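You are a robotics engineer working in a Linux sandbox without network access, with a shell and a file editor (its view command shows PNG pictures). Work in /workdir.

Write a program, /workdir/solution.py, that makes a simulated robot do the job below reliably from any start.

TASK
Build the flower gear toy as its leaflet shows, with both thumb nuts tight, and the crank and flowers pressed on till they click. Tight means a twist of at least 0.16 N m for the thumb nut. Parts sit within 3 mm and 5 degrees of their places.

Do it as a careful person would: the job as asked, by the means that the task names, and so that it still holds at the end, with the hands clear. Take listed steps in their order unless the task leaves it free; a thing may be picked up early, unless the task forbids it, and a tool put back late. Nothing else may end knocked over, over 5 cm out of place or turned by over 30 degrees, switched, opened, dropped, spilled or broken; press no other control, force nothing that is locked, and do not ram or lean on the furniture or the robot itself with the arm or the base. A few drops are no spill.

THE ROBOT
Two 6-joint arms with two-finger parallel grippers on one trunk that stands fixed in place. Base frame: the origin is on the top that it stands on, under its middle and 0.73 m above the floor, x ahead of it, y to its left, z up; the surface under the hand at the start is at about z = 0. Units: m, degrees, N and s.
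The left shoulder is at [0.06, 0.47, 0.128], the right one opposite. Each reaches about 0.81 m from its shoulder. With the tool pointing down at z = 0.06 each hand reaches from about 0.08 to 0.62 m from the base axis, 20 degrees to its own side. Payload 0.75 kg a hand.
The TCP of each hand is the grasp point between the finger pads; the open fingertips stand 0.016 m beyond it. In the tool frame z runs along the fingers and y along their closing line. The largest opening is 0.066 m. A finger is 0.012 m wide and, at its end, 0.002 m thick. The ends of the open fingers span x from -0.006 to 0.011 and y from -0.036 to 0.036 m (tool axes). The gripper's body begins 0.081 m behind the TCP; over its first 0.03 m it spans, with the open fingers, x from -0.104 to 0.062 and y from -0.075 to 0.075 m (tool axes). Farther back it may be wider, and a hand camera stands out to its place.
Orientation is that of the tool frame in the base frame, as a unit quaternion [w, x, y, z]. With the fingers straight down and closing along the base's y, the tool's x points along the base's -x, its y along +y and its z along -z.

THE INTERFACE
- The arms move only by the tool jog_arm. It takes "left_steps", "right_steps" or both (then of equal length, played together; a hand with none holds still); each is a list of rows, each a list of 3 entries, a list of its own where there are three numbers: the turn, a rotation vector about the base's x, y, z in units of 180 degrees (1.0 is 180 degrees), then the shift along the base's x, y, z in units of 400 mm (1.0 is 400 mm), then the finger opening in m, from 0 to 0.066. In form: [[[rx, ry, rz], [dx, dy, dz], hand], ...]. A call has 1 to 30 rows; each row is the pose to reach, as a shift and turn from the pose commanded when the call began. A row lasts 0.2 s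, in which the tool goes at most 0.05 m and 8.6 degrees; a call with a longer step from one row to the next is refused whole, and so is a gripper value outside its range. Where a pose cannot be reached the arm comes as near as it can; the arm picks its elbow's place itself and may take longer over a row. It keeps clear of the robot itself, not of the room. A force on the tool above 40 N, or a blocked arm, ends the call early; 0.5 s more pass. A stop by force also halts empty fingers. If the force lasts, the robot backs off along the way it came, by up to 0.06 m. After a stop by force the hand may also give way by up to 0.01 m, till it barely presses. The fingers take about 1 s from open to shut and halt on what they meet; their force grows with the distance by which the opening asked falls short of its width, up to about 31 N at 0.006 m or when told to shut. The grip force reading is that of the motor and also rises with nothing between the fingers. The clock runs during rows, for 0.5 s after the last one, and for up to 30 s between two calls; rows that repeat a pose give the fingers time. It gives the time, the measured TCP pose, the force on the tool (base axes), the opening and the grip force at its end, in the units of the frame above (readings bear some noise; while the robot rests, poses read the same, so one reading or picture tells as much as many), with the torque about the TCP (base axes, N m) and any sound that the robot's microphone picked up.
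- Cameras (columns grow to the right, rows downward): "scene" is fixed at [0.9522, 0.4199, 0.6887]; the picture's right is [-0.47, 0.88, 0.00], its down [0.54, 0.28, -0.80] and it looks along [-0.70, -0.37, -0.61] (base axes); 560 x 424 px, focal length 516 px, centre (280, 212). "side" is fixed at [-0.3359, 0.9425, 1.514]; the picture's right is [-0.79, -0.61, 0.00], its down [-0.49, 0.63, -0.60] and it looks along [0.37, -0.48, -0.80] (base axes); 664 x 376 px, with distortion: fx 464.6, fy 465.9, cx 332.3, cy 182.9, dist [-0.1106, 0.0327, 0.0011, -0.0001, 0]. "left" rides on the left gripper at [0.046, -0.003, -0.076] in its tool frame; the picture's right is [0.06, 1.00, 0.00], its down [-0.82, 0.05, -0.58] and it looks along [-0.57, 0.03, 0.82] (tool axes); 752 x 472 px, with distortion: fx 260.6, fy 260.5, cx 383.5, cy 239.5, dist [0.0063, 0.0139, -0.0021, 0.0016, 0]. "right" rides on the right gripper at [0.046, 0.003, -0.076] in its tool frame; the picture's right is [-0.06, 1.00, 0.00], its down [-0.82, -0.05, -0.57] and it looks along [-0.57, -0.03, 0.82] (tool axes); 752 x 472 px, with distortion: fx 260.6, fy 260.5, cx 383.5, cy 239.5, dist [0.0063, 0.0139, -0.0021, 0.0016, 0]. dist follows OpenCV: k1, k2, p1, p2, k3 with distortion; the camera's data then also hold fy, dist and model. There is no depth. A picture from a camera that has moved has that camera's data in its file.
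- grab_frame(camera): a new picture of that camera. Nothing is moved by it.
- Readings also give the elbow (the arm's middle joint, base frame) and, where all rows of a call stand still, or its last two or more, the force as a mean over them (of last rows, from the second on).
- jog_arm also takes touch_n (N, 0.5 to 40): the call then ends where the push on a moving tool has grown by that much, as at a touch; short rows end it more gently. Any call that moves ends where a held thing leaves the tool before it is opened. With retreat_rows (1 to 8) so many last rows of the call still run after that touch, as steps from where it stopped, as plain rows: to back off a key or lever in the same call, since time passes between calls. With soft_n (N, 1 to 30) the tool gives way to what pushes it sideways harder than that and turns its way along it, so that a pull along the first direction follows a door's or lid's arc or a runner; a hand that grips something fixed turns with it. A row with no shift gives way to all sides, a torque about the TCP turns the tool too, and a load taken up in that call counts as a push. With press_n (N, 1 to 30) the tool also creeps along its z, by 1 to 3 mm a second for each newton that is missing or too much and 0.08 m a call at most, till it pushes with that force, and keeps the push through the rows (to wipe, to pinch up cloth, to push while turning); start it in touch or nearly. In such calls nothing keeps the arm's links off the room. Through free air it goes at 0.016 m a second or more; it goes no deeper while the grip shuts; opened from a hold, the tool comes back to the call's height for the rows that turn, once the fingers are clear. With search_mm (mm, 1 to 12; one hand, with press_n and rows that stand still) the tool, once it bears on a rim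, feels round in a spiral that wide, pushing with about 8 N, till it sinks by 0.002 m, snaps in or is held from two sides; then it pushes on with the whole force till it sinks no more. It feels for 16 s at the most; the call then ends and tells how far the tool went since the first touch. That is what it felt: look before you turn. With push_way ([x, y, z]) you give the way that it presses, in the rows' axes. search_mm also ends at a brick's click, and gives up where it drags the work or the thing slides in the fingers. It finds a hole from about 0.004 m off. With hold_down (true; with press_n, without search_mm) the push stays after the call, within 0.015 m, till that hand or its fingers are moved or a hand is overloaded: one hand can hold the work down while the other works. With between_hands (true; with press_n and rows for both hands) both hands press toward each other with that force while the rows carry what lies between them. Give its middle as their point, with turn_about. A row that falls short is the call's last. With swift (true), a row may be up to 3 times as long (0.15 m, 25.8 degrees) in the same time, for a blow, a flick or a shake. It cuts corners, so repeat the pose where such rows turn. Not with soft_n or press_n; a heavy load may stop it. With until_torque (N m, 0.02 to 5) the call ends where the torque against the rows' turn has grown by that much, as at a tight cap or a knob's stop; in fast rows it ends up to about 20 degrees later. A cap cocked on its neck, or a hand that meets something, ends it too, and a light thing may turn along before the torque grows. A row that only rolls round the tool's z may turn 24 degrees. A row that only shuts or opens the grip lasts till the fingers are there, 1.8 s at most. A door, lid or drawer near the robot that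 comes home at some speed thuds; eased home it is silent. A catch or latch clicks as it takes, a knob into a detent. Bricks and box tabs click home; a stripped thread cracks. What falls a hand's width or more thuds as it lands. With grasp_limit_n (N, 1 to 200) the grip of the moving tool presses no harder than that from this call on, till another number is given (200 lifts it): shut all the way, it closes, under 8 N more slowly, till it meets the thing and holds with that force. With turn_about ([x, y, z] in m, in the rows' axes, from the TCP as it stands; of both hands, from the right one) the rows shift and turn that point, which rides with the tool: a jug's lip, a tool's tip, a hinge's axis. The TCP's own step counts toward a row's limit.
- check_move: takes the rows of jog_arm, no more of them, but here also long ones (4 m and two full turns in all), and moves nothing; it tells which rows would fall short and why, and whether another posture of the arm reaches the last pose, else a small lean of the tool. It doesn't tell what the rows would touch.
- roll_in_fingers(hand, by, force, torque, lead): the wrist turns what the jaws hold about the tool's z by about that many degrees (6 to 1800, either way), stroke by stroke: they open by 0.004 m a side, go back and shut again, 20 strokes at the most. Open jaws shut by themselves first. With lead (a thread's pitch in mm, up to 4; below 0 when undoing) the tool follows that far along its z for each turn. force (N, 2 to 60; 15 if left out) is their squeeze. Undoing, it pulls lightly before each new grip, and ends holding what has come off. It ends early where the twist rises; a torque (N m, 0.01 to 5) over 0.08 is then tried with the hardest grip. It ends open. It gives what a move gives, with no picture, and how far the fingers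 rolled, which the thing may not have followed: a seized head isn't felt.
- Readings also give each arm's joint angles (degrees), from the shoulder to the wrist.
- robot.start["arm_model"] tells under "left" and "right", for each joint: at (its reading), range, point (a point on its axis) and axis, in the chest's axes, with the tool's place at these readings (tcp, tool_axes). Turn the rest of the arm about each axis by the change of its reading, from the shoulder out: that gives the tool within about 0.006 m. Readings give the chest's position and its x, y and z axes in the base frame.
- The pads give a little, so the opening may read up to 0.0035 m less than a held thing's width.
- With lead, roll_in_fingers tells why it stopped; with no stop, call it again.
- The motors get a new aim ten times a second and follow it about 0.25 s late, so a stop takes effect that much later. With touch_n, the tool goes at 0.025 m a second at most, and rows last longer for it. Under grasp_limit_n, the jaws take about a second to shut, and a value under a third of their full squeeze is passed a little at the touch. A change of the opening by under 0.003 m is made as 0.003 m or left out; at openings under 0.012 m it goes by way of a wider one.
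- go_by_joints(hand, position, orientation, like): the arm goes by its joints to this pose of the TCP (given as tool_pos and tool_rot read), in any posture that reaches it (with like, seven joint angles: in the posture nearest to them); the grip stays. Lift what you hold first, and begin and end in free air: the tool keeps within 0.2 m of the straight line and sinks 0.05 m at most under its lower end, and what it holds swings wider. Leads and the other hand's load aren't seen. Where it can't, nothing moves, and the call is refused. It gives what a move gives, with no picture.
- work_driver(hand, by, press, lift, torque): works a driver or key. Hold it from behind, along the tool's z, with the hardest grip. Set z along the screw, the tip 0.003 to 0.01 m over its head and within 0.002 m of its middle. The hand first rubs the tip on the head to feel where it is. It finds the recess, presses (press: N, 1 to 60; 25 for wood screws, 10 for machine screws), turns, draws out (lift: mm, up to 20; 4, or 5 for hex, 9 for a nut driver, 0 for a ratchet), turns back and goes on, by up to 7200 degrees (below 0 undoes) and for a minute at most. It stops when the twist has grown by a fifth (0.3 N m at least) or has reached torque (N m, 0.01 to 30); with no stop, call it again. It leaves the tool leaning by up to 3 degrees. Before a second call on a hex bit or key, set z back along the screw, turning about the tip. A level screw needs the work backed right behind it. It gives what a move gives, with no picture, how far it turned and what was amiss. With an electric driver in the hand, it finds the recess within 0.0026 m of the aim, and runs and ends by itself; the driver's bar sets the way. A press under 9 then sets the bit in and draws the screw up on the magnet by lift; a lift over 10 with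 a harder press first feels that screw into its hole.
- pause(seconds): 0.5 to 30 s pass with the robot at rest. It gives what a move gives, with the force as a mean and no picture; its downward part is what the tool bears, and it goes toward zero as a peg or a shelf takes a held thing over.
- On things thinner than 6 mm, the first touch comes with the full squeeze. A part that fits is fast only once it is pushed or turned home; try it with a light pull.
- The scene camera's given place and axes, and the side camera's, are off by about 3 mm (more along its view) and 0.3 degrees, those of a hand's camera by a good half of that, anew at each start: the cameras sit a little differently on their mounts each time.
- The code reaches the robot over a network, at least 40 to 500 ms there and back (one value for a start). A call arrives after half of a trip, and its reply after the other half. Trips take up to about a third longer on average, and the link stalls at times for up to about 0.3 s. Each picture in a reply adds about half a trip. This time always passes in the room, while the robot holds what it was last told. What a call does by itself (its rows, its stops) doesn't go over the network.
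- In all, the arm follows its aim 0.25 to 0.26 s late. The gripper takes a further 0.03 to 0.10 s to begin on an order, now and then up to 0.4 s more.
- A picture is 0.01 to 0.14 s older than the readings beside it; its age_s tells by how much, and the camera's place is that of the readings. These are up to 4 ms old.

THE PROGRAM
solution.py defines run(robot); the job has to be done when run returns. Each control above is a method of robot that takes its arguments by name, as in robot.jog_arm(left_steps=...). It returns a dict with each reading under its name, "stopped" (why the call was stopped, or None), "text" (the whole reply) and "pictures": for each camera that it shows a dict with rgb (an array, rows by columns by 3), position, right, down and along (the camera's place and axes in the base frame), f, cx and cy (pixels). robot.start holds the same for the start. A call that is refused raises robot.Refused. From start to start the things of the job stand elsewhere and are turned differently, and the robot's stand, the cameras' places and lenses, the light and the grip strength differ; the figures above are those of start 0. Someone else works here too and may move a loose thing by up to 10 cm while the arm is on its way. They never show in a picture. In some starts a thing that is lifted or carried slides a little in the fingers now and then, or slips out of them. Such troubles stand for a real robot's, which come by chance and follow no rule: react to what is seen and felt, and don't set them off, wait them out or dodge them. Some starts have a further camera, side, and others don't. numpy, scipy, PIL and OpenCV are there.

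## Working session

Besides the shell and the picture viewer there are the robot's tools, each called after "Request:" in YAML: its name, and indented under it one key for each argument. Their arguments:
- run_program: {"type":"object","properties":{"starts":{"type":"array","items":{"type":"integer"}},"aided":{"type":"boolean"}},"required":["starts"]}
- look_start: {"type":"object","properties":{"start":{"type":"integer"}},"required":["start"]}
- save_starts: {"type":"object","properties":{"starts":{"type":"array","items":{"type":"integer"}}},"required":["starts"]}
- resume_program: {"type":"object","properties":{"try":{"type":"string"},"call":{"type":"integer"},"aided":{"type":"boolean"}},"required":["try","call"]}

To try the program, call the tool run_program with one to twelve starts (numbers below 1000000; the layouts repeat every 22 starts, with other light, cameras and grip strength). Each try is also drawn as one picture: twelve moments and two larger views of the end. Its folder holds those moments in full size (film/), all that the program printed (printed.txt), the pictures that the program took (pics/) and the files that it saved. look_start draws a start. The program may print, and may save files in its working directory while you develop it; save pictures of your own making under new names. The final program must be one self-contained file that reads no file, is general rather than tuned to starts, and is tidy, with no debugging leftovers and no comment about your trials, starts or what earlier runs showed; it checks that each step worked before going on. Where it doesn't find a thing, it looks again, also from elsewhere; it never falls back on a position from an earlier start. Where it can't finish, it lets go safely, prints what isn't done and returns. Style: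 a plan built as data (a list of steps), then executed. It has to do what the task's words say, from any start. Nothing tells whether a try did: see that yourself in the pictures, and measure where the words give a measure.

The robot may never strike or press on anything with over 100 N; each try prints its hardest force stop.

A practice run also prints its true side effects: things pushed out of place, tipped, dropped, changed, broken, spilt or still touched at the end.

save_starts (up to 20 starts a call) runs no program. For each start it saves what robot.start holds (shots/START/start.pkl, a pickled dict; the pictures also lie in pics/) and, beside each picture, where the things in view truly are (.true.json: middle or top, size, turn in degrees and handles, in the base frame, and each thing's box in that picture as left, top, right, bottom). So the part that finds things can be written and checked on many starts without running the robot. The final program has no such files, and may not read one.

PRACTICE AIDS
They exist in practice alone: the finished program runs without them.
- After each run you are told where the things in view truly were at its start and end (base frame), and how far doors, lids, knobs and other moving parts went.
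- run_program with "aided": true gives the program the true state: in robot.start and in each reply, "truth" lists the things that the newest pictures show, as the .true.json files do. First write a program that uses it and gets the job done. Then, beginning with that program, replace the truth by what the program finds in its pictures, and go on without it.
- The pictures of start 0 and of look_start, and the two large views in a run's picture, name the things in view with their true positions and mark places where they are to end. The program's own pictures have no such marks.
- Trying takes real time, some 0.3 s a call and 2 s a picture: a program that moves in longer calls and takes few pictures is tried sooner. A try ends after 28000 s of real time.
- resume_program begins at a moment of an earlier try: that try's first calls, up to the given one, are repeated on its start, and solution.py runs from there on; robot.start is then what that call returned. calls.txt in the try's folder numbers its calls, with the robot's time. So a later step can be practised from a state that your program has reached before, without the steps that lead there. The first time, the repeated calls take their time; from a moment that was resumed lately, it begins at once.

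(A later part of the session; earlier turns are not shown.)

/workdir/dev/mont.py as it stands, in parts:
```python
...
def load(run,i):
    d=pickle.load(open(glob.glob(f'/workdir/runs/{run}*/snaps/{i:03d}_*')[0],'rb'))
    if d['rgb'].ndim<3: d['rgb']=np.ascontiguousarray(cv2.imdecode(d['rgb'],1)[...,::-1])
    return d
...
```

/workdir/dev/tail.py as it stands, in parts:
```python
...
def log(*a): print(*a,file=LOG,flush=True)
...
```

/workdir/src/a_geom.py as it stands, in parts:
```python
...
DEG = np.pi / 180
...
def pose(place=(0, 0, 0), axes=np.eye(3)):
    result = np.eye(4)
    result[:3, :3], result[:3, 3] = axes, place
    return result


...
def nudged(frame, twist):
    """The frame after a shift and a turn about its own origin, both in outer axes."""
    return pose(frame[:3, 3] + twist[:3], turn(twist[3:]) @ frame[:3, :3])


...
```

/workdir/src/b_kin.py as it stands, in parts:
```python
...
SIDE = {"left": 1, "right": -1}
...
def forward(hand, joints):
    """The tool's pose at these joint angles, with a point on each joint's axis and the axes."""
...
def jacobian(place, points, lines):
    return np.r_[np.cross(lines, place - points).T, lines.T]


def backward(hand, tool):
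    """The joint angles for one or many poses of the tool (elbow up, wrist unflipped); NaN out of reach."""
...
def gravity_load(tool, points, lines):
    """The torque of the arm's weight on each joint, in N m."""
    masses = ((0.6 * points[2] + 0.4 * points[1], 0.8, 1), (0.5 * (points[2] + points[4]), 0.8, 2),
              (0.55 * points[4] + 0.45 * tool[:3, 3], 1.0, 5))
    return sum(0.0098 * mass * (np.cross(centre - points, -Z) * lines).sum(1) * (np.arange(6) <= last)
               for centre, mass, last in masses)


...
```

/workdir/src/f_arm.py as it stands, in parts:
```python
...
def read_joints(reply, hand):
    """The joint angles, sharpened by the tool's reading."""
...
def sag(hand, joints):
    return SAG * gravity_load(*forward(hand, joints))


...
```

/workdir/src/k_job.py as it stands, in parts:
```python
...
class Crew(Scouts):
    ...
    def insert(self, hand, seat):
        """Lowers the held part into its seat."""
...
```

```bash
cd /workdir && ls runs; cat runs/014_start2/log.txt | grep -v "  look" | cut -c1-200 | tail -130
```

```text
009_start12
009_start16
009_start18
009_start23
011_start2
011_start4
012_start2
013_start2
014_start2
014_start5
STEP 2 fit_axle ['red'] call 93 t 179.3 real 176 cpu 23
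  plan 4.0 1 legs, checks 2
 leg left hold 6.0 from [209.78 320.99   5.  ] tilt0 yaw-39 to [294.95  17.91  10.  ] tilt0 yaw-59 (19.0, 14.0)
  grasp [ 0.38 -0.72  0.43  0.02  0.13 -0.13] width 4.6 6.0
  over [ 0.21 -0.21 16.29 -0.27 -0.01  0.15] [-0.07  0.39 16.22 -0.27  0.    0.14]
  down [ 0.21  0.02 -0.99 -0.4  -0.08  0.14] [1.2, -3.8, 12.4]
  seated 0.27 [-0.02  0.59 -0.4   0.4  -0.17 -0.1 ]
STEP 3 fit_axle ['yellow'] call 107 t 201.7 real 204 cpu 23
  plan 4.0 1 legs, checks 2
 leg left hold 6.0 from [213.62 281.14   5.  ] tilt0 yaw-54 to [295.43 -30.83  10.  ] tilt0 yaw-59 (19.0, 14.0)
  grasp [ 0.53  0.11  0.43 -0.02  0.21 -0.04] width 4.6 6.0
  over [-0.54  0.34 16.92 -0.08 -0.22 -0.3 ] [-0.36  0.71 16.84 -0.14 -0.23 -0.25]
  over [ 0.44 -0.47 16.54 -0.05  0.01  0.18] [ 0.4   0.02 16.45 -0.05  0.    0.25]
  down [ 0.36 -0.5  -1.31 -0.28 -0.1   0.34] [3.1, -7.5, 9.4]
  seated 0.34 [ 0.79  0.94 -1.07  0.97 -1.87 -0.01]
STEP 4 fit_axle ['blue'] call 123 t 227.9 real 236 cpu 24
  plan 4.6 1 legs, checks 2
 leg left hold 6.0 from [217.42 241.27   5.  ] tilt9 yaw-54 to [295.86 -76.37  10.  ] tilt9 yaw-74 (19.0, 14.0)
  grasp [ 0.11 -0.02 -0.26  0.04 -0.04 -0.2 ] width 4.6 6.0
  over [ 0.08  0.2  15.73 -0.08 -0.01 -0.09] [-0.05  0.69 15.8  -0.11 -0.01 -0.04]
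  over [ 0.86 -0.31 16.53 -0.01 -0.16 -0.11] [ 0.89  0.08 16.9  -0.05 -0.16 -0.05]
  over [-1.26  0.19 13.11  0.06  0.27  0.03] [-1.49  0.61 12.86  0.07  0.32  0.07]
  over [ 0.6  -0.5  16.61 -0.05 -0.15  0.02] [ 0.54 -0.3  16.75 -0.09 -0.17  0.01]
  down [ 0.47 -1.59  0.76 -0.42 -0.23  0.16] [3.3, -7.6, 10.5]
  seated 0.33 [ 0.37  0.35 -1.31  0.76 -0.7  -0.01]
STEP 5 fit_axle ['pink'] call 143 t 259.7 real 276 cpu 25
  plan 6.3 1 legs, checks 3
 leg left hold 6.0 from [221.28 201.41   5.  ] tilt19 yaw-69 to [ 296.23 -119.16   10.  ] tilt19 yaw-74 (19.0, 14.0)
  grasp [ 0.51  0.46  0.06 -0.09  0.06 -0.2 ] width 4.6 6.0
  over [ 0.92 -0.47 16.39 -0.29 -0.23 -0.04] [ 0.86 -0.24 16.37 -0.28 -0.17 -0.02]
  over [ 0.6  -0.32 16.89 -0.12 -0.1   0.01] [ 0.69 -0.11 16.68 -0.14 -0.1  -0.  ]
  over [-0.15  0.94 13.07  0.01 -0.22  0.04] [-0.42  1.23 13.15 -0.02 -0.16  0.07]
  over [-1.2  -0.64 15.78 -0.11  0.08  0.06] [-1.43 -0.29 15.93 -0.12  0.08  0.05]
  down [ 0.12 -1.35 -1.01 -0.43  0.06 -0.05] [2.9, -5.0, 9.3]
  seated 0.41 [ 1.09  0.39 -0.74  1.81 -2.4   0.08]
STEP 6 fit_gear ['red'] call 163 t 291.2 real 313 cpu 25
  plan 4.0 1 legs, checks 2
 leg left hold 14.0 from [389.96 395.9   16.97] tilt0 yaw-13 to [295.08  17.49  24.  ] tilt0 yaw-62 (27.0, 22.0)
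  before 0.54 [-0.22 -0.92  1.38  0.04 -0.26 -0.31]
  grasp [ 0.38 -0.17  0.12  0.13 -0.04 -0.19] width 12.6 14.0
  held 0.61 [-0.52  0.02 -0.84  0.07  0.13 -0.22]
  held 0.59 [ 0.05 -0.02 -0.08 -0.01  0.11 -0.02]
  over [ 0.54  0.36 21.74 -0.07  0.17 -0.19] [ 0.23  0.77 21.46 -0.01  0.23 -0.15]
  held 0.58 [-0.    0.   -0.01 -0.02 -0.08  0.01]
  over [ 0.07  0.55 22.4  -0.06 -0.04  0.14] [-0.32  1.   22.33 -0.16 -0.11  0.13]
  held 0.60 [ 0.01  0.01  0.   -0.02  0.05  0.06]
  over [ 0.09  0.15 22.11 -0.11 -0.06  0.14] [-0.18  0.63 22.29 -0.06 -0.06  0.06]
  down [-0.17 -0.12  0.05 -0.38 -0.25  0.16] [3.0, -6.0, 12.5]
  seated 0.57 [-0.8   0.01  0.72 -0.29  0.56 -0.03]
STEP 7 fit_gear ['blue'] call 181 t 321.7 real 356 cpu 26
  plan 4.6 1 legs, checks 2
 leg left hold 14.0 from [371.55 194.17  17.81] tilt10 yaw-46 to [295.95 -76.6   24.  ] tilt9 yaw-69 (27.0, 22.0)
  before 0.62 [-0.64  0.2   0.33 -0.06 -0.28 -0.3 ]
  grasp [-0.27 -0.3  -0.23  0.3  -0.05  0.09] width 12.9 14.0
  held 0.65 [-0.46  0.18 -0.04 -0.31  0.37  0.04]
  held 0.63 [ 0.03 -0.02 -0.08  0.06  0.01  0.05]
  over [-0.16 -0.15 23.24 -0.29 -0.03 -0.03] [-0.23 -0.01 23.47 -0.38  0.01 -0.04]
  down [ 0.15 -0.71  0.63 -0.82 -0.18  0.05] [0.3, -3.1, 6.9]
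  seated 0.66 [ 0.02 -0.49  0.78 -0.48 -0.05 -0.19]
STEP 8 fit_gear ['green'] call 195 t 344.3 real 388 cpu 27
  plan 4.0 1 legs, checks 2
 leg left hold 14.0 from [287.56 243.26  17.49] tilt0 yaw-46 to [294.45  69.02  24.  ] tilt0 yaw-63 (27.0, 22.0)
  before 0.50 [-0.27  0.13  0.34  0.05 -0.12 -0.28]
  grasp [ 1.05  0.12  0.45 -0.03  0.33 -0.28] width 12.9 14.0
  held 0.63 [-0.73  0.12 -0.32 -0.15 -0.3  -4.64]
  held 0.62 [ 0.03 -0.03 -0.17  0.06 -0.01 -0.  ]
  over [-0.64 -0.13 21.44  0.12  0.18 -0.07] [-0.64  0.25 21.86  0.03  0.17 -0.06]
  held 0.61 [ 0.07 -0.02 -0.14  0.02  0.14  0.  ]
  over [ 1.21  1.8  20.66  0.2  -0.    0.03] [ 1.01  2.37 20.68  0.3   0.06  0.03]
  held 0.62 [-0.02  0.02 -0.01 -0.03 -0.14 -0.07]
  over [-1.87 -0.34 20.77  0.3   0.31  0.06] [-1.79 -0.08 20.78  0.12  0.21  0.15]
  held 0.63 [-0.03 -0.01  0.08 -0.02 -0.03 -0.02]
  over [ 0.92  0.12 21.76  0.   -0.11  0.01] [ 0.89  0.37 21.86 -0.09 -0.2   0.05]
  down [ 1.19 -0.31  0.68 -0.45 -0.42  0.09] [-1.0, 2.2, 12.7]
  seated 0.61 [ 0.58  0.29  1.01 -0.51  0.35  0.2 ]
STEP 9 fit_gear ['yellow'] call 215 t 376.1 real 436 cpu 29
  plan 4.0 1 legs, checks 2
 leg left hold 14.0 from [279.54 356.8   17.73] tilt0 yaw-35 to [295.62 -31.05  24.  ] tilt0 yaw-59 (27.0, 22.0)
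  before 0.58 [ 0.1  -0.05  0.88 -0.47 -0.24  0.04]
  grasp [ 0.96  0.03  0.41  0.17  0.11 -0.2 ] width 12.3 14.0
  held 0.64 [-0.18  0.1  -1.14 -0.04 -0.05  1.26]
  held 0.66 [ 0.    0.   -0.05 -0.01 -0.14 -0.07]
  over [-0.61  1.05 20.52 -0.07  0.13  0.15] [-0.83  1.45 20.39 -0.19  0.07  0.25]
  held 0.65 [ 0.04  0.01 -0.12 -0.05  0.12  0.04]
  over [ 0.76 -0.5  22.39 -0.1  -0.07 -0.1 ] [ 0.6  -0.09 22.39  0.03 -0.04 -0.15]
  down [ 0.65 -0.37  1.33 -0.19 -0.14 -0.17] [3.5, -8.0, 14.1]
  seated 0.62 [ 0.32  0.37  1.48 -0.4  -0.11  0.01]
STEP 10 fit_gear ['pink'] call 231 t 402.5 real 476 cpu 30
  plan 6.3 1 legs, checks 4
 leg left hold 14.0 from [372.85 296.41  17.73] tilt20 yaw-16 to [ 296.34 -119.22   24.  ] tilt19 yaw-71 (27.0, 22.0)
  before 0.59 [-0.45 -0.05  0.32 -0.3  -0.42 -0.16]
  grasp [ 0.46  0.03  0.04  0.08 -0.12  0.15] width 12.9 14.0
  held 0.61 [ 0.14  0.06 -1.43  0.05 -0.62  0.12]
  held 0.60 [ 0.   -0.03 -0.1   0.2  -0.07  0.  ]
  over [ 1.12  0.26 22.71 -0.34 -0.14  0.09] [ 1.13  0.39 23.06 -0.52  0.03  0.02]
  held 0.61 [ 0.    0.   -0.07  0.08 -0.09 -0.03]
  over [-0.01  0.17 21.4  -0.01  0.08  0.01] [ 0.04  0.37 21.52 -0.18  0.16  0.06]
  down [ 0.47 -0.23  1.51 -0.35 -0.06 -0.08] [1.4, -3.1, 13.8]
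  seated 0.70 [-0.22  0.89  1.16 -0.74  0.22  0.36]
STEP 11 fit_strip [] call 247 t 429.7 real 514 cpu 31
  plan 5.0 1 legs, checks 6
 leg right hold 30.0 from [403.27 -23.87  14.  ] tilt0 yaw90 to [295.41 -25.2   37.  ] tilt0 yaw90 (43.0, 38.0)
  grasp [ 0.92  0.77  0.43 -0.06 -0.   -0.02] width 29.4 30.0
   >> 253 jog_arm stopped in row 7 (right hand): the held thing left the tool; the commanded pose is now the measured one
Traceback (most recent call last):
  File "solution.py", line 1735, in run
    (crew.do if hasattr(crew,'do') else lambda n,*a:getattr(crew,n)(*a))(name,*args)
    ~~~~~~~~~~~~~~~~~~~~~~~~~~~~~~~~~~~~~~~~~~~~~~~~~~~~~~~~~~~~~~~~~~~~^^^^^^^^^^^^
  File "solution.py", line 1735, in <lambda>
    (crew.do if hasattr(crew,'do') else lambda n,*a:getattr(crew,n)(*a))(name,*args)
                                                    ~~~~~~~~~~~~~~~^^^^
  File "solution.py", line 1685, in fit_strip
    self.mount(self.parts["strip"], Seat(pose((0, AXLE_LINE, POST_TOP)), STUD_TOP - POST_TOP, 2.5, 1))
    ~~~~~~~~~~^^^^^^^^^^^^^^^^^^^^^^^^^^^^^^^^^^^^^^^^^^^^^^^^^^^^^^^^^^^^^^^^^^^^^^^^^^^^^^^^^^^^^^^^
  File "solution.py", line 1657, in mount
    hand, leg, seat = self.bring(part, seat)
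                      ~~~~~~~~~~^^^^^^^^^^^^
  File "solution.py", line 1650, in bring
    self.pick(hand, part, leg)
    ~~~~~~~~~^^^^^^^^^^^^^^^^^
  File "solution.py", line 1553, in pick
    hand.slide(shifted(hand.tool, 22 * Z), step=4.0)
    ~~~~~~~~~~^^^^^^^^^^^^^^^^^^^^^^^^^^^^^^^^^^^^^^
  File "solution.py", line 1178, in slide
    self.move(sum(lines, []), grip)
    ~~~~~~~~~^^^^^^^^^^^^^^^^^^^^^^
  File "solution.py", line 1184, in move
    raise Trouble(f"the {self.hand} arm was stopped: {stopped}")
<run_path>.Trouble: the right arm was stopped: stopped in row 7 (right hand): the held thing left the tool; the commanded pose is now the measured one
```

```bash
cd /workdir && cat runs/014_start5/log.txt | cut -c1-220 | sed -n '/STEP 1 /,$p' | head -150
```

```text
STEP 1 fit_axle ['green'] call 64 t 131.4 real 125 cpu 18
  plan 4.0 1 legs, checks 2
 leg left hold 6.0 from [210.74 359.25   5.  ] tilt0 yaw-42 to [308.35  72.41  10.  ] tilt0 yaw-63 (19.0, 14.0)
  look 29 {} -1
  grasp [ 0.49 -0.47  0.98 -0.1   0.23 -0.18] width 4.8 6.0
  look 30 {'base': True, 'gear b': True, 'strip': True} 0.7
  look 31 {'base': True, 'gear b': True, 'strip': True} 2.8
  over [-0.96  0.33 15.9   0.05  0.03  0.14] [-0.48  0.38 15.7   0.02  0.02  0.21]
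  look 32 {'base': True, 'gear b': True, 'strip': True} 0.3
  over [ 0.33  0.78 14.96  0.07  0.07  0.06] [ 0.66  0.7  14.95  0.02 -0.01  0.11]
  look 33 {'base': True, 'gear b': True, 'strip': True} 2.0
  over [-0.99 -0.46 13.92 -0.01  0.16 -0.18] [-0.71 -0.28 14.    0.02  0.12 -0.13]
  look 34 {'base': True, 'gear b': True, 'strip': True} 1.1
  over [ 1.64  0.62 16.29 -0.06 -0.09  0.  ] [ 2.07  0.84 16.14 -0.03 -0.16  0.03]
  down [ 5.61 -6.16  8.28 -1.71 -1.16  0.01] [1.5, -3.2, 16.5]
  down [ 10.07 -15.06   1.98  -4.29  -2.73  -0.07] [2.4, -3.9, 11.9]
  look 35 {'base': True, 'strip': True} 1.0
  seated 0.49 [-0.76  0.36  2.67 -1.67  2.    0.03]
STEP 2 fit_axle ['red'] call 87 t 189.7 real 184 cpu 19
  plan 4.0 1 legs, checks 2
 leg left hold 6.0 from [212.18 319.29   5.  ] tilt0 yaw-42 to [304.97  20.86  10.  ] tilt0 yaw-63 (19.0, 14.0)
  look 36 {'gear b': True} 0.5
  grasp [ 1.09 -0.38  0.73  0.01  0.39 -0.3 ] width 4.8 6.0
  look 37 {'base': True, 'strip': True} 0.3
  look 38 {'base': True, 'strip': True} 2.2
  over [-0.39 -0.51 15.43 -0.06  0.05  0.09] [ 0.23 -0.21 15.23 -0.02 -0.01  0.12]
  down [ 0.12 -0.87 -1.1  -0.13  0.03  0.18] [1.2, -1.7, 13.1]
  look 39 {'base': True, 'strip': True} 2.9
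  seated 0.28 [-0.42  0.06 -0.9  -0.1   0.26  0.08]
STEP 3 fit_axle ['yellow'] call 101 t 217.6 real 217 cpu 20
  plan 4.0 1 legs, checks 2
 leg left hold 6.0 from [213.63 279.32   5.  ] tilt0 yaw-57 to [301.86 -27.5   10.  ] tilt0 yaw-63 (19.0, 14.0)
  look 40 {'base': True, 'gear b': True} 3.0
  grasp [ 0.57 -0.57 -0.08  0.13 -0.05 -0.05] width 4.8 6.0
  look 41 {'base': True, 'strip': True} 0.2
  look 42 {'base': True, 'strip': True} 2.7
  over [-0.95  0.4  14.53 -0.02  0.19  0.03] [-0.64  0.55 14.39 -0.05  0.13  0.07]
  look 43 {'base': True, 'strip': True} 1.9
  over [-0.36  0.8  14.45  0.08  0.12 -0.34] [-0.29  0.79 14.53  0.04  0.07 -0.29]
  look 44 {'base': True, 'strip': True} 1.8
  over [ 1.05 -0.41 15.58  0.2  -0.01  0.05] [ 1.42 -0.31 15.18  0.22 -0.04  0.08]
  look 45 {'base': True, 'strip': True} 0.3
  over [ 0.   -0.48 18.21 -0.07  0.07  0.18] [ 0.36 -0.35 18.5  -0.14 -0.02  0.19]
  down [ 0.   -0.78 -0.8  -0.11  0.13  0.19] [1.6, -2.1, 4.0]
  look 46 {'base': True, 'flower': True, 'strip': True} 0.8
  seated 0.38 [ 0.77  1.1  -0.83  0.64 -1.89 -0.06]
STEP 4 fit_axle ['blue'] call 121 t 258.1 real 264 cpu 20
  plan 4.6 1 legs, checks 2
 leg left hold 6.0 from [214.95 239.35   5.  ] tilt9 yaw-57 to [298.86 -73.22  10.  ] tilt9 yaw-63 (19.0, 14.0)
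  look 47 {'base': True, 'strip': True} 0.3
  grasp [ 0.2  -0.21 -1.57  0.18  0.09 -0.12] width 4.8 6.0
  look 48 {'base': True, 'flower': True, 'strip': True} 0.9
  look 49 {'base': True, 'flower': True, 'strip': True} 1.1
  over [ 0.52 -0.44 16.91 -0.23 -0.02 -0.02] [ 0.76 -0.38 16.76 -0.26 -0.06  0.03]
  look 50 {'base': True, 'flower': True, 'strip': True} 3.9
  over [-0.01  1.   14.56  0.18 -0.01  0.02] [ 0.2   1.24 14.65  0.18 -0.04  0.04]
  look 51 {'base': True, 'flower': True, 'strip': True} 1.7
  over [-0.24 -1.07 16.32 -0.18  0.08  0.03] [-0.11 -1.12 16.1  -0.22  0.05  0.07]
  look 52 {'base': True, 'flower': True, 'strip': True} 2.7
  over [-0.21  0.83 15.66 -0.06 -0.27 -0.01] [-0.09  0.8  15.61 -0.09 -0.33  0.01]
  down [ 2.82 -5.7  10.61 -2.15 -1.24 -0.09] [5.2, -12.3, 15.8]
  down [  5.92 -11.58   4.74  -4.02  -2.19   0.06] [2.3, -3.7, 14.2]
  look 53 {'base': True, 'flower': True, 'strip': True} 1.2
  look 54 {'base': True, 'flower': True, 'strip': True} 0.6
  over [-0.39 -0.06 15.17 -0.11 -0.09 -0.1 ] [-0.43 -0.11 14.94 -0.14 -0.12 -0.1 ]
  down [ 1.34 -4.64  4.02 -1.4  -0.66 -0.16] [3.4, -6.6, 10.3]
  down [  4.36 -11.12  -4.41  -3.32  -1.62  -0.17] [1.7, -2.1, 4.6]
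  look 55 {'base': True, 'flower': True, 'strip': True} 0.2
  seated 0.46 [ 0.77  0.34  0.05  0.55 -1.22 -0.03]
STEP 5 fit_axle ['pink'] call 151 t 319.0 real 339 cpu 21
  plan 6.3 1 legs, checks 3
 leg left hold 6.0 from [216.45 199.41   5.  ] tilt19 yaw-72 to [ 296.13 -115.76   10.  ] tilt19 yaw-63 (19.0, 14.0)
  look 56 {'gear b': False, 'base': True, 'strip': True, 'flower': True} 0.9
  grasp [ 0.57  0.51  0.42 -0.01  0.24 -0.06] width 4.8 6.0
  look 57 {'base': True, 'flower': True, 'strip': True} 1.3
  look 58 {'base': True, 'flower': True, 'strip': True} 1.6
  over [-0.48 -0.55 16.23 -0.15 -0.04  0.12] [-0.12 -0.58 15.95 -0.18 -0.05  0.18]
  look 59 {'base': True, 'flower': True, 'strip': True} 0.8
  over [ 1.01  0.16 13.47 -0.23  0.03  0.07] [ 1.14 -0.13 13.38 -0.3  -0.03  0.02]
  look 60 {'base': True, 'flower': True, 'strip': True} 2.1
  over [-0.24  0.94 14.18  0.08  0.01  0.1 ] [-0.34  0.9  13.94  0.06  0.03  0.14]
  look 61 {'base': True, 'flower': True, 'strip': True} 0.3
  over [-1.03  0.57 13.47  0.01  0.03 -0.12] [-0.65  0.39 13.43 -0.03  0.   -0.14]
  down [ 1.11 -2.46 -0.83 -0.79 -0.47 -0.12] [2.8, -6.7, 12.0]
  look 62 {'base': True, 'flower': True, 'strip': True} 0.8
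  seated 0.61 [ 0.57  0.21 -0.73  0.41 -0.66 -0.01]
STEP 6 fit_gear ['red'] call 171 t 359.2 real 391 cpu 22
  plan 5.2 1 legs, checks 2
 leg left hold 14.0 from [374.22 409.99  17.78] tilt21 yaw87 to [304.9   20.55  24.  ] tilt9 yaw-57 (27.0, 22.0)
  look 63 {'gear b': True} 4.1
  before 0.69 [-1.45 -2.81 -0.43  0.46 -0.06 -1.16]
  grasp [-0.62  0.39 -0.03 -0.28 -0.03  0.15] width 13.299999999999999 14.0
  look 64 {'base': True, 'strip': True} 1.5
  held 0.67 [-1.63  0.05 -0.39  0.07 -0.67  0.45]
  look 65 {'base': True, 'strip': True} 0.9
  held 0.66 [ 0.03  0.01 -0.03  0.01  0.09  0.02]
  over [-0.07  0.37 22.1  -0.   -0.3  -0.04] [-0.08  0.44 21.91  0.03 -0.24 -0.04]
  down [ 1.18 -2.81  3.62 -0.76 -0.7   0.02] [-0.8, -1.8, 15.5]
  down [ 2.43 -3.35  1.52 -1.5  -1.24 -0.13] [-1.8, 3.7, 16.2]
  look 66 {'base': True, 'flower': True, 'strip': True} 0.8
  seated 0.30 [ 0.21 -0.1   1.14  0.02  0.55  1.7 ]
STEP 7 fit_gear ['blue'] call 188 t 402.1 real 446 cpu 23
  plan 4.6 1 legs, checks 2
 leg left hold 14.0 from [374.23 215.16  16.97] tilt10 yaw-46 to [299.06 -73.49  24.  ] tilt9 yaw-63 (27.0, 22.0)
  look 67 {'base': True, 'gear b': True} 7.0
  before 0.15 [-1.17 -0.12 -0.35  2.95 -0.43 -0.8 ]
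Traceback (most recent call last):
  File "solution.py", line 1735, in run
    (crew.do if hasattr(crew,'do') else lambda n,*a:getattr(crew,n)(*a))(name,*args)
    ~~~~~~~~~~~~~~~~~~~~~~~~~~~~~~~~~~~~~~~~~~~~~~~~~~~~~~~~~~~~~~~~~~~~^^^^^^^^^^^^
  File "solution.py", line 1735, in <lambda>
    (crew.do if hasattr(crew,'do') else lambda n,*a:getattr(crew,n)(*a))(name,*args)
                                                    ~~~~~~~~~~~~~~~^^^^
  File "solution.py", line 1682, in fit_gear
    self.mount(self.parts[f"{colour} gear"], Seat(flat_pose(HOLES[colour], AXLE_LINE, phase / TEETH[colour], BASE_TOP), 20, 2.5, TEETH[colour]))
    ~~~~~~~~~~^^^^^^^^^^^^^^^^^^^^^^^^^^^^^^^^^^^^^^^^^^^^^^^^^^^^^^^^^^^^^^^^^^^^^^^^^^^^^^^^^^^^^^^^^^^^^^^^^^^^^^^^^^^^^^^^^^^^^^^^^^^^^^^^^^
  File "solution.py", line 1657, in mount
    hand, leg, seat = self.bring(part, seat)
                      ~~~~~~~~~~^^^^^^^^^^^^
  File "solution.py", line 1650, in bring
    self.pick(hand, part, leg)
    ~~~~~~~~~^^^^^^^^^^^^^^^^^
  File "solution.py", line 1541, in pick
    raise Trouble(f"the {part.name} is not where it was")
<run_path>.Trouble: the blue gear is not where it was
```

```bash
cd /workdir && cat > dev/stiff.py <<'EOF'
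import sys,pickle; sys.path.insert(0,'/workdir/src')
from f_arm import *
np.set_printoptions(precision=2,suppress=True,linewidth=200)
def series(run):
    L=pickle.load(open(f'/workdir/runs/{run}/log.pkl','rb')); aim={}
    for n,name,kw,r in L:
        for h in SIDE:
            if name=='go_by_joints' and kw['hand']==h:
                w,x,y,z=kw['orientation']; aim[h]=pose(np.array(kw['position'])*1000,Rotation.from_quat([x,y,z,w]).as_matrix())
            elif name=='jog_arm' and h+'_steps' in kw and h in aim:
                row=kw[h+'_steps'][-1]
                aim[h]=nudged(aim[h],np.r_[np.array(row[1])*400,np.array(row[0])*np.pi])
                if r['stopped'] or 'press_n' in kw: del aim[h]; continue
            else: continue
            yield n,h,aim[h],r
if __name__=='__main__':
  for run in sys.argv[1:]:
    D={h:[] for h in SIDE}
    for n,h,A,r in series(run):
        q=read_joints(r,h); qa=backward(h,A); T,p,l=forward(h,q)
        J=jacobian(T[:3,3],p,l); J[:3]/=1000
        tau=J.T@np.r_[r[h+'_force'],r[h+'_moment']]
        if np.isfinite(qa).all(): D[h].append(np.r_[(qa-q)/DEG,tau,gravity_load(T,p,l)])
    for h in SIDE:
        d=np.array(D[h]); print(run,h,len(d))
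        for j in range(6):
            Xm=np.c_[d[:,j],d[:,12+j],np.ones(len(d))]
            c=np.linalg.lstsq(Xm,d[:,6+j],rcond=None)[0]
            print('  joint',j,'Nm/deg, load, const',c,'res',(d[:,6+j]-Xm@c).std().round(3),'range',d[:,j].min().round(2),d[:,j].max().round(2),'tau',d[:,6+j].min().round(2),d[:,6+j].max().round(2))
EOF
python3 dev/stiff.py 014_start2 014_start5
```

```text
014_start2 left 142
  joint 0 Nm/deg, load, const [-0.06  0.    0.04] res 0.248 range -0.38 0.34 tau -0.58 0.71
  joint 1 Nm/deg, load, const [-2.16 -0.42  0.43] res 1.482 range -2.48 0.22 tau -8.75 2.79
  joint 2 Nm/deg, load, const [-3.11 -1.37  3.55] res 1.379 range -1.26 0.72 tau -5.91 3.04
  joint 3 Nm/deg, load, const [-0.03 -0.22  0.01] res 0.099 range -0.83 0.35 tau -0.3 0.27
  joint 4 Nm/deg, load, const [ 0.1  -2.62 -0.32] res 1.05 range -1.2 0.5 tau -4.69 2.42
  joint 5 Nm/deg, load, const [-0.03 -0.    0.  ] res 0.035 range -0.8 1.21 tau -0.09 0.11
014_start2 right 21
  joint 0 Nm/deg, load, const [0.07 0.   0.01] res 0.2 range -0.41 0.48 tau -0.33 0.44
  joint 1 Nm/deg, load, const [-1.04 -0.16  0.05] res 0.833 range -1.59 -0.0 tau -1.83 2.19
  joint 2 Nm/deg, load, const [-2.88 -2.2   7.67] res 1.108 range -1.49 0.33 tau -2.47 2.96
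  joint 3 Nm/deg, load, const [-0.03  0.24  0.02] res 0.126 range -0.18 0.16 tau -0.2 0.31
  joint 4 Nm/deg, load, const [-0.85  1.63 -0.2 ] res 1.003 range -0.72 0.52 tau -1.94 1.62
  joint 5 Nm/deg, load, const [-0.06  0.    0.  ] res 0.025 range -0.39 0.5 tau -0.07 0.04
014_start5 left 102
  joint 0 Nm/deg, load, const [-0.45  0.   -0.02] res 0.286 range -0.5 0.32 tau -0.8 0.78
  joint 1 Nm/deg, load, const [-2.88 -0.41  0.16] res 1.684 range -2.46 0.67 tau -10.04 2.93
  joint 2 Nm/deg, load, const [-2.62 -0.88  2.09] res 1.802 range -1.32 1.03 tau -8.18 4.04
  joint 3 Nm/deg, load, const [ 0.05 -0.11  0.01] res 0.115 range -0.35 0.64 tau -0.28 0.31
  joint 4 Nm/deg, load, const [-0.5  -2.28 -0.08] res 1.069 range -1.34 0.93 tau -3.77 3.04
  joint 5 Nm/deg, load, const [-0.  0. -0.] res 0.038 range -0.85 0.74 tau -0.09 0.09
014_start5 right 20
  joint 0 Nm/deg, load, const [-0.14  0.    0.08] res 0.153 range -0.49 0.3 tau -0.13 0.41
  joint 1 Nm/deg, load, const [-1.05 -0.06 -0.47] res 0.728 range -1.51 0.17 tau -1.48 2.39
  joint 2 Nm/deg, load, const [-1.12  0.84 -3.99] res 1.409 range -1.64 0.51 tau -2.68 2.67
  joint 3 Nm/deg, load, const [-0.03 -0.19  0.07] res 0.145 range -0.44 0.39 tau -0.22 0.4
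  joint 4 Nm/deg, load, const [-1.06 -0.52 -0.15] res 0.851 range -0.6 0.69 tau -2.09 1.54
  joint 5 Nm/deg, load, const [-0.02  0.    0.01] res 0.028 range -0.39 0.49 tau -0.08 0.05
```

```bash
cd /workdir && ls runs/014_start5 runs/014_start5/film; cat runs/014_start5/printed.txt | head -60; cat dev/mont.py
```

```text
runs/014_start5:
calls.txt
film
film.png
log.pkl
log.txt
pics
printed.txt
snaps
solution.py
state00.pkl
state01.pkl
state02.pkl
state03.pkl
state04.pkl
state05.pkl
state06.pkl
state07.pkl

runs/014_start5/film:
00_0s.png
01_24s.png
02_42s.png
03_67s.png
04_88s.png
05_118s.png
06_146s.png
07_186s.png
08_223s.png
09_279s.png
10_329s.png
11_408s.png
FAILED at step 7 fit_gear ['blue'] Trouble('the blue gear is not where it was')
import sys,glob,pickle,cv2,numpy as np
def mont(ims,cols,out,labels=None):
    ims=[np.ascontiguousarray(i) for i in ims]
    h=max(i.shape[0] for i in ims); w=max(i.shape[1] for i in ims)
    rows=(len(ims)+cols-1)//cols
    M=np.zeros((rows*h,cols*w,3),np.uint8)
    for k,i in enumerate(ims):
        i=i.copy()
        if labels: cv2.putText(i,str(labels[k]),(3,14),0,0.5,(255,0,255),1)
        M[k//cols*h:k//cols*h+i.shape[0],k%cols*w:k%cols*w+i.shape[1]]=i
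    cv2.imwrite(out,M[...,::-1])
def load(run,i):
    d=pickle.load(open(glob.glob(f'/workdir/runs/{run}*/snaps/{i:03d}_*')[0],'rb'))
    if d['rgb'].ndim<3: d['rgb']=np.ascontiguousarray(cv2.imdecode(d['rgb'],1)[...,::-1])
    return d
if __name__=='__main__':
    run=sys.argv[1]; idx=eval(sys.argv[2]); cols=int(sys.argv[3]); crop=eval(sys.argv[4]) if len(sys.argv)>4 else (0,0,752,472); sc=float(sys.argv[5]) if len(sys.argv)>5 else 1
    ims=[load(run,i)['rgb'][crop[1]:crop[3],crop[0]:crop[2]] for i in idx]
    if sc!=1: ims=[cv2.resize(i,None,fx=sc,fy=sc,interpolation=cv2.INTER_CUBIC if sc>1 else cv2.INTER_AREA) for i in ims]
    mont(ims,cols,'/workdir/tmp/a.png',list(idx))
```

```bash
cd /workdir && python3 dev/mont.py 014_start5 "[34,35,38,52,53,54,55,62,66]" 3 "(226,130,546,370)" 1.5
```

```text
(no output)
```

View /workdir/tmp/a.png

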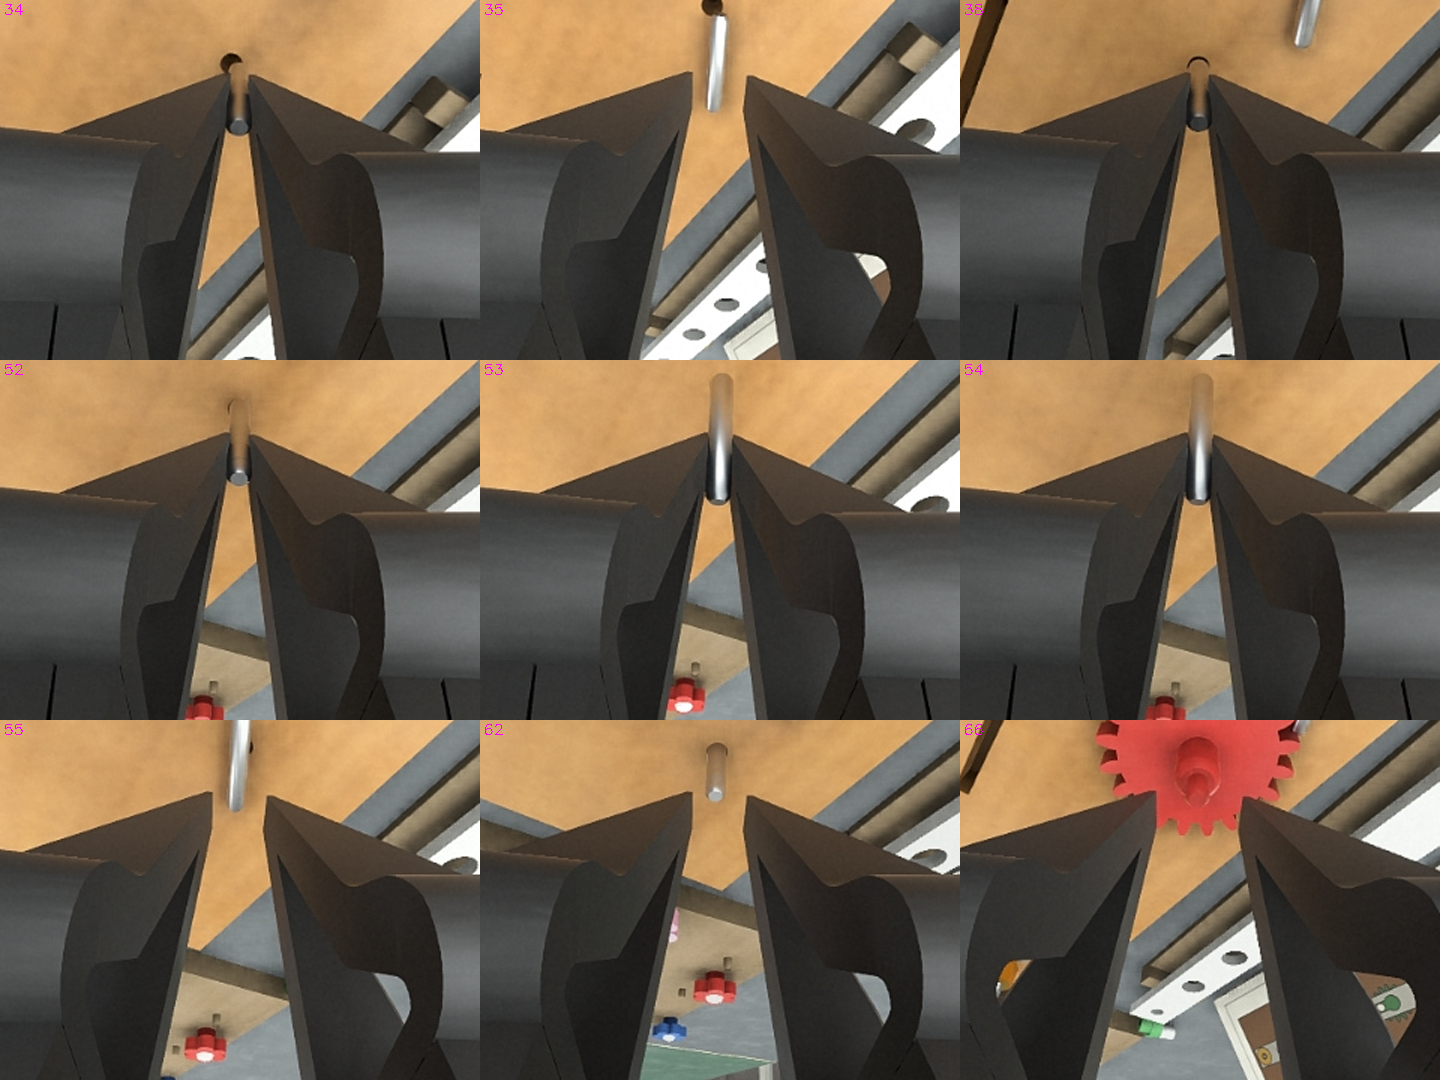

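```bash
cd /workdir && cat > dev/play.py <<'EOF'
from stiff import *
run=sys.argv[1]; a,b=int(sys.argv[2]),int(sys.argv[3]); last={}
for n,h,A,r in series(run):
    q=read_joints(r,h); qa=backward(h,A)
    if h in last and a<=n<=b:
        print(n,'dq',(q-last[h][0])/DEG,'daim',(qa-last[h][1])/DEG,'lead',(qa-q-sag(h,q))/DEG,'z %.1f'%forward(h,q)[0][2,3])
    last[h]=q,qa
EOF
cd dev; python3 play.py 014_start5 68 170; ls
```

```text
68 dq [ 0.67  4.9   3.39  0.01 -8.14  0.9 ] daim [ 0.19  4.71  3.38  0.24 -8.09  0.29] lead [-0.16  0.13  0.35  0.32 -0.13 -0.35] z 38.8
69 dq [ 0.04  0.02  0.18  0.02 -0.28  0.01] daim [0. 0. 0. 0. 0. 0.] lead [-0.2   0.12  0.17  0.3   0.15 -0.36] z 38.0
70 dq [ 0.06 -3.63 -2.46 -0.04  6.41  0.1 ] daim [ 0.1  -4.09 -3.01 -0.14  6.1   0.14] lead [-0.16 -0.37 -0.35  0.2  -0.17 -0.32] z 60.3
71 dq [ 22.14  48.55 -64.3    0.22  15.44   1.33] daim [ 21.88  48.89 -63.43   0.11  15.22   1.23] lead [-0.43  0.86  0.57  0.09 -0.38 -0.43] z 76.3
73 dq [-0.47  0.92  1.58 -0.03 -2.45 -0.43] daim [-0.22  1.    1.29 -0.06 -2.32 -0.43] lead [-0.18  0.95  0.28  0.06 -0.25 -0.42] z 60.9
75 dq [-0.13  0.12 -0.06  0.02 -0.04 -0.24] daim [-0.02  0.07 -0.16 -0.03  0.08 -0.04] lead [-0.06  0.89  0.18  0.   -0.13 -0.21] z 60.2
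77 dq [ 0.16  0.11  0.04  0.13 -0.17 -0.13] daim [ 0.26  0.05 -0.08  0.1   0.03  0.06] lead [ 0.04  0.84  0.06 -0.03  0.07 -0.02] z 59.1
79 dq [-0.27 -0.22 -0.14 -0.21  0.17 -0.01] daim [-0.3   0.   -0.03 -0.29  0.    0.15] lead [ 0.    1.06  0.17 -0.1  -0.1   0.14] z 61.6
81 dq [ 0.05  0.56  0.74 -0.03 -3.27  0.08] daim [ 0.    1.36  1.94 -0.02 -3.4   0.04] lead [-0.05  1.86  1.37 -0.08 -0.21  0.1 ] z 53.4
82 dq [ 0.06  0.01  0.6  -0.01 -2.18 -0.02] daim [-0.01 -0.13 -0.12  0.02 -1.78  0.1 ] lead [-0.11  1.73  0.66 -0.06  0.21  0.22] z 50.6
83 dq [ 0.04  0.1   0.64  0.05 -2.19  0.02] daim [ 0.01  0.08  0.68 -0.01 -2.32 -0.02] lead [-0.14  1.71  0.7  -0.12  0.1   0.18] z 47.0
84 dq [-0.01 -0.02  0.08 -0.   -0.09 -0.1 ] daim [ 0.04 -0.89 -0.28  0.    0.    0.  ] lead [-0.09  0.84  0.34 -0.12  0.19  0.28] z 46.8
85 dq [-0.    0.    0.37 -0.1   0.02  0.52] daim [0. 0. 0. 0. 0. 0.] lead [-0.09  0.83 -0.04 -0.02  0.17 -0.24] z 44.8
86 dq [-0.04 -2.91 -1.45  0.    4.27 -0.01] daim [ 0.04 -4.24 -2.17  0.02  4.42  0.03] lead [-0.01 -0.51 -0.75 -0.    0.33 -0.19] z 75.6
88 dq [-13.08 -43.57  56.08   0.16  -7.61   7.27] daim [-13.57 -41.22  57.39   0.32  -9.08   7.08] lead [-0.5   1.03  0.52  0.16 -1.2  -0.38] z 72.9
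90 dq [-0.33  5.32  3.14  0.03 -8.38 -0.19] daim [-0.01  4.48  3.06 -0.01 -7.57 -0.38] lead [-0.19  0.22  0.4   0.12 -0.4  -0.57] z 39.5
91 dq [ 0.01  0.01  0.07 -0.02 -0.21 -0.3 ] daim [0. 0. 0. 0. 0. 0.] lead [-0.2   0.22  0.34  0.14 -0.2  -0.27] z 39.2
92 dq [-0.01 -3.42 -2.28  0.12  5.97  0.03] daim [ 0.1  -3.99 -2.97 -0.    6.02  0.08] lead [-0.09 -0.38 -0.34  0.02 -0.15 -0.22] z 61.6
93 dq [ 16.89  51.89 -74.39  -0.21  22.44  -4.04] daim [ 17.07  51.91 -73.26  -0.31  22.2   -3.62] lead [ 0.09  0.58  0.85 -0.08 -0.39  0.2 ] z 75.2
95 dq [ 0.01  0.5   1.88  0.14 -2.49  0.46] daim [-0.02  0.77  1.5   0.3  -2.28  0.35] lead [ 0.07  0.85  0.47  0.08 -0.18  0.09] z 61.1
97 dq [-0.03  1.11  1.29  0.03 -2.48  0.03] daim [ 0.    1.41  1.7  -0.   -3.14  0.  ] lead [ 0.09  1.16  0.87  0.04 -0.85  0.06] z 44.7
98 dq [-0.   -0.02  0.04  0.   -0.03 -0.  ] daim [ 0.   -0.27 -0.45 -0.    0.65  0.  ] lead [ 0.09  0.91  0.38  0.04 -0.17  0.06] z 44.6
99 dq [ 0.    0.04  0.17  0.11 -0.19  0.03] daim [0. 0. 0. 0. 0. 0.] lead [ 0.09  0.88  0.21 -0.07  0.03  0.03] z 43.5
100 dq [-0.04 -1.5  -3.22 -0.02  4.88 -0.04] daim [-0.04 -3.49 -3.49 -0.02  4.77  0.02] lead [ 0.09 -1.11 -0.05 -0.06 -0.09  0.09] z 73.3
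102 dq [-10.5  -47.37  68.06  -0.27 -21.    -5.36] daim [-10.51 -44.86  68.36  -0.21 -21.13  -5.26] lead [ 0.08  0.55  0.2  -0.   -0.22  0.2 ] z 69.6
104 dq [ 0.26  4.04  2.76  0.32 -6.99  0.39] daim [ 0.27  4.05  2.87  0.3  -6.95  0.44] lead [ 0.09  0.6   0.28 -0.02 -0.17  0.24] z 40.6
105 dq [-0.02  0.21  0.03 -0.04 -0.03 -0.  ] daim [0. 0. 0. 0. 0. 0.] lead [ 0.12  0.39  0.25  0.01 -0.14  0.25] z 39.6
106 dq [-0.09 -3.35 -1.63  0.04  5.06 -0.09] daim [-0.02 -3.96 -2.72 -0.05  5.54 -0.02] lead [ 0.19 -0.24 -0.82 -0.08  0.35  0.31] z 60.8
107 dq [ 13.08  56.31 -87.33  -0.29  31.05   7.41] daim [ 13.    55.47 -86.33  -0.26  30.46   7.23] lead [ 0.1  -0.13  0.26 -0.05 -0.25  0.13] z 75.0
109 dq [-0.02  0.24  2.22  0.26 -2.68 -0.03] daim [-0.02  1.43  1.99  0.28 -2.42 -0.05] lead [ 0.1   1.06  0.03 -0.02  0.02  0.11] z 61.1
111 dq [-0.    0.03 -0.08 -0.09  0.1  -0.38] daim [-0.09  0.15 -0.32 -0.29  0.16 -0.32] lead [ 0.01  1.18 -0.21 -0.22  0.07  0.17] z 61.2
113 dq [-0.02  0.55 -1.23 -0.16  0.71  0.38] daim [-0.09  0.21 -0.39  0.    0.16  0.34] lead [-0.06  0.85  0.63 -0.06 -0.48  0.13] z 62.3
115 dq [ 0.01 -0.48  0.41  0.18 -0.12  0.12] daim [ 0.2  -1.    0.4   0.29 -0.19 -0.09] lead [ 0.13  0.33  0.63  0.06 -0.55 -0.08] z 64.8
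117 dq [-0.02  0.78  2.2   0.09 -3.01 -0.03] daim [-0.05  1.32  2.49  0.   -3.16 -0.02] lead [ 0.1   0.87  0.92 -0.03 -0.7  -0.07] z 45.8
118 dq [-0.01  0.04  0.03  0.02  0.01 -0.01] daim [ 0.  -0.  -0.5 -0.   0.5  0. ] lead [ 0.11  0.83  0.39 -0.05 -0.22 -0.07] z 45.3
119 dq [-0.02  0.17 -0.04  0.07  0.16  0.03] daim [0. 0. 0. 0. 0. 0.] lead [ 0.13  0.66  0.44 -0.13 -0.38 -0.1 ] z 43.9
120 dq [ 0.   -1.35 -3.35 -0.13  4.64  0.09] daim [-0.08 -2.66 -4.67 -0.01  5.44  0.05] lead [ 0.05 -0.65 -0.88 -0.01  0.43 -0.14] z 74.4
122 dq [ -8.51 -58.6   87.58   0.65 -38.94  -3.57] daim [ -8.52 -56.3   89.09   0.62 -40.29  -3.35] lead [ 0.03  0.67  0.58 -0.04 -0.8   0.08] z 71.3
124 dq [ 0.1   5.16  1.82  0.11 -7.1   0.09] daim [ 0.26  5.18  1.79 -0.17 -6.97  0.31] lead [ 0.2   0.73  0.53 -0.33 -0.68  0.31] z 42.0
125 dq [ 0.01  0.02  0.03 -0.13 -0.09  0.1 ] daim [0. 0. 0. 0. 0. 0.] lead [ 0.19  0.71  0.49 -0.2  -0.58  0.21] z 41.8
126 dq [ 0.12 -3.17 -1.88 -0.04  5.09  0.31] daim [-0.09 -4.32 -2.97 -0.03  6.03  0.09] lead [-0.02 -0.46 -0.57 -0.19  0.35 -0.01] z 63.1
127 dq [ 10.81  57.8  -90.6   -1.24  32.71   5.29] daim [ 10.81  56.97 -89.37  -1.19  31.81   5.57] lead [-0.02 -0.31  0.72 -0.14 -0.55  0.26] z 81.2
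129 dq [-0.18  0.34  2.51  0.12 -2.96 -0.01] daim [-0.2   1.73  2.23  0.29 -2.53  0.02] lead [-0.04  1.09  0.44  0.03 -0.12  0.29] z 64.9
131 dq [ 0.05  0.07  0.23 -0.17  0.09  0.09] daim [ 0.22 -0.12  0.19 -0.23 -0.05 -0.  ] lead [ 0.13  0.9   0.4  -0.03 -0.27  0.2 ] z 62.7
133 dq [ 0.02  0.15 -0.54  0.26  0.09 -0.01] daim [ 0.03  0.21 -0.36  0.27  0.14  0.02] lead [ 0.14  0.96  0.58 -0.01 -0.21  0.23] z 64.3
135 dq [ 0.06 -0.55  1.16 -0.41 -0.62  0.09] daim [-0.06 -0.74  0.39 -0.3  -0.17 -0.21] lead [ 0.02  0.77 -0.19  0.1   0.24 -0.07] z 63.6
137 dq [ 0.   -0.34  1.89 -0.04 -3.86 -0.04] daim [ 0.    1.06  3.04 -0.05 -3.8   0.17] lead [0.02 2.17 0.97 0.08 0.33 0.14] z 58.6
138 dq [ 0.05 -0.13  1.17 -0.26 -2.12  0.15] daim [ 0.08 -1.04  0.73 -0.24 -2.34  0.09] lead [0.05 1.26 0.52 0.1  0.13 0.07] z 54.6
139 dq [-0.04 -0.04  0.62  0.08 -1.59  0.1 ] daim [ 0.    0.37  1.31 -0.06 -2.4   0.16] lead [ 0.09  1.67  1.22 -0.04 -0.67  0.13] z 52.6
140 dq [-0.1   0.48 -6.21  0.5  10.31 -0.38] daim [-0.28 -0.06 -8.33  0.67 11.55 -0.67] lead [-0.09  1.13 -0.91  0.13  0.51 -0.15] z 77.1
141 dq [-0.01  0.03 -0.07  0.04  0.   -0.01] daim [ 0.04  0.   -0.   -0.08  0.    0.2 ] lead [-0.04  1.1  -0.83  0.02  0.51  0.05] z 77.2
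143 dq [ 0.08  0.33  2.11 -0.08 -2.55  0.04] daim [ 0.17  0.39  2.93 -0.22 -2.88  0.24] lead [ 0.05  1.16 -0.01 -0.12  0.19  0.25] z 63.1
145 dq [ 0.02  0.18  1.96 -0.01 -3.54 -0.02] daim [ 0.    0.6   3.03 -0.03 -3.8  -0.02] lead [ 0.03  1.58  1.06 -0.14 -0.06  0.24] z 52.0
146 dq [-0.    0.04  0.9  -0.06 -2.12  0.1 ] daim [ 0.07 -0.42  0.58 -0.01 -1.92 -0.03] lead [ 0.1   1.12  0.74 -0.09  0.15  0.11] z 47.7
147 dq [ 0.03 -0.    0.98 -0.07 -1.94 -0.03] daim [-0.    0.18  0.38 -0.02 -1.38  0.04] lead [ 0.07  1.31  0.15 -0.04  0.72  0.18] z 43.4
148 dq [-0.01  0.01  0.01  0.02  0.02 -0.01] daim [-0.   -0.33 -0.    0.   -0.52 -0.  ] lead [ 0.08  0.97  0.14 -0.06  0.18  0.18] z 43.3
149 dq [0.   0.01 0.02 0.07 0.   0.02] daim [0. 0. 0. 0. 0. 0.] lead [ 0.08  0.96  0.12 -0.13  0.17  0.17] z 43.1
150 dq [-0.06 -3.21  0.53  0.04  3.29 -0.03] daim [ 0.05 -5.08  0.58  0.01  2.92  0.01] lead [ 0.19 -0.94  0.17 -0.15 -0.21  0.21] z 70.8
152 dq [-11.21 -55.9   84.94  11.27 -35.01 -28.71] daim [-11.28 -53.8   85.44  11.25 -34.8  -28.39] lead [ 0.12  0.21  0.61 -0.18  0.06  0.53] z 68.6
154 dq [ 0.91  5.99  0.77  1.22 -6.37 -0.59] daim [ 0.97  6.06  0.68  1.72 -6.79 -1.46] lead [ 0.18  0.34  0.5   0.33 -0.36 -0.34] z 39.7
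155 dq [ 0.28 -0.02  0.07 -0.32 -0.2   0.5 ] daim [0. 0. 0. 0. 0. 0.] lead [-0.1   0.36  0.42  0.64 -0.16 -0.85] z 39.5
156 dq [-0.2  -3.24 -1.86 -1.49  5.3   1.42] daim [ 0.   -4.2  -2.73 -2.49  5.54  3.01] lead [ 0.1  -0.62 -0.42 -0.35  0.09  0.74] z 60.6
157 dq [ 12.5   56.67 -89.83 -11.9   31.31  29.85] daim [ 12.36  56.88 -90.41 -11.78  32.36  29.32] lead [-0.04  0.57 -0.92 -0.24  1.17  0.21] z 74.9
159 dq [-0.09  0.91  0.68 -0.13 -1.1   0.33] daim [-0.22  1.43  1.94  0.01 -2.33  0.11] lead [-0.17  1.09  0.33 -0.1  -0.06 -0.01] z 61.9
161 dq [-0.19  0.01  0.52  0.2  -0.59 -0.28] daim [-0.03 -0.07  0.14  0.24 -0.06 -0.24] lead [-0.01  1.01 -0.05 -0.06  0.46  0.03] z 59.1
163 dq [ 0.15 -0.02 -0.14 -0.2   0.45  0.2 ] daim [ 0.27 -0.12  0.03 -0.23 -0.02  0.27] lead [ 0.12  0.91  0.12 -0.09 -0.01  0.1 ] z 59.7
165 dq [ 0.03  0.01  0.11  0.11 -0.19 -0.22] daim [-0.    0.35 -0.48  0.18  0.23 -0.22] lead [ 0.08  1.26 -0.48 -0.02  0.41  0.1 ] z 59.1
167 dq [-0.02  0.68  1.68 -0.23 -3.29  0.12] daim [-0.    0.73  3.07 -0.17 -3.83  0.16] lead [ 0.1   1.31  0.91  0.04 -0.12  0.14] z 44.8
168 dq [-0.01  0.03 -0.05 -0.    0.03 -0.  ] daim [ 0.   -0.32 -0.49  0.    0.   -0.  ] lead [ 0.1   0.97  0.47  0.04 -0.15  0.14] z 44.8
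169 dq [-0.04  0.17 -0.03 -0.    0.06 -0.02] daim [0. 0. 0. 0. 0. 0.] lead [ 0.15  0.79  0.5   0.04 -0.22  0.16] z 43.0
170 dq [-0.03 -4.32  2.32  0.2   1.84  0.01] daim [ 0.05 -5.95  2.42 -0.02  2.14  0.08] lead [ 0.23 -0.88  0.6  -0.18  0.09  0.23] z 73.1
__pycache__
build.py
colstat.py
crops.py
exp_common.py
exp_data.py
find1.py
find2.py
fit2.py
fitdims.py
fitdims_min.py
fric.py
geo0.py
hyp.py
leaf.py
lib0.py
mont.py
off.py
ov.py
pegs.py
play.py
rec.py
showparts.py
sim0.py
stiff.py
t_leaf.py
t_nuts.py
tail.py
torq.py
```

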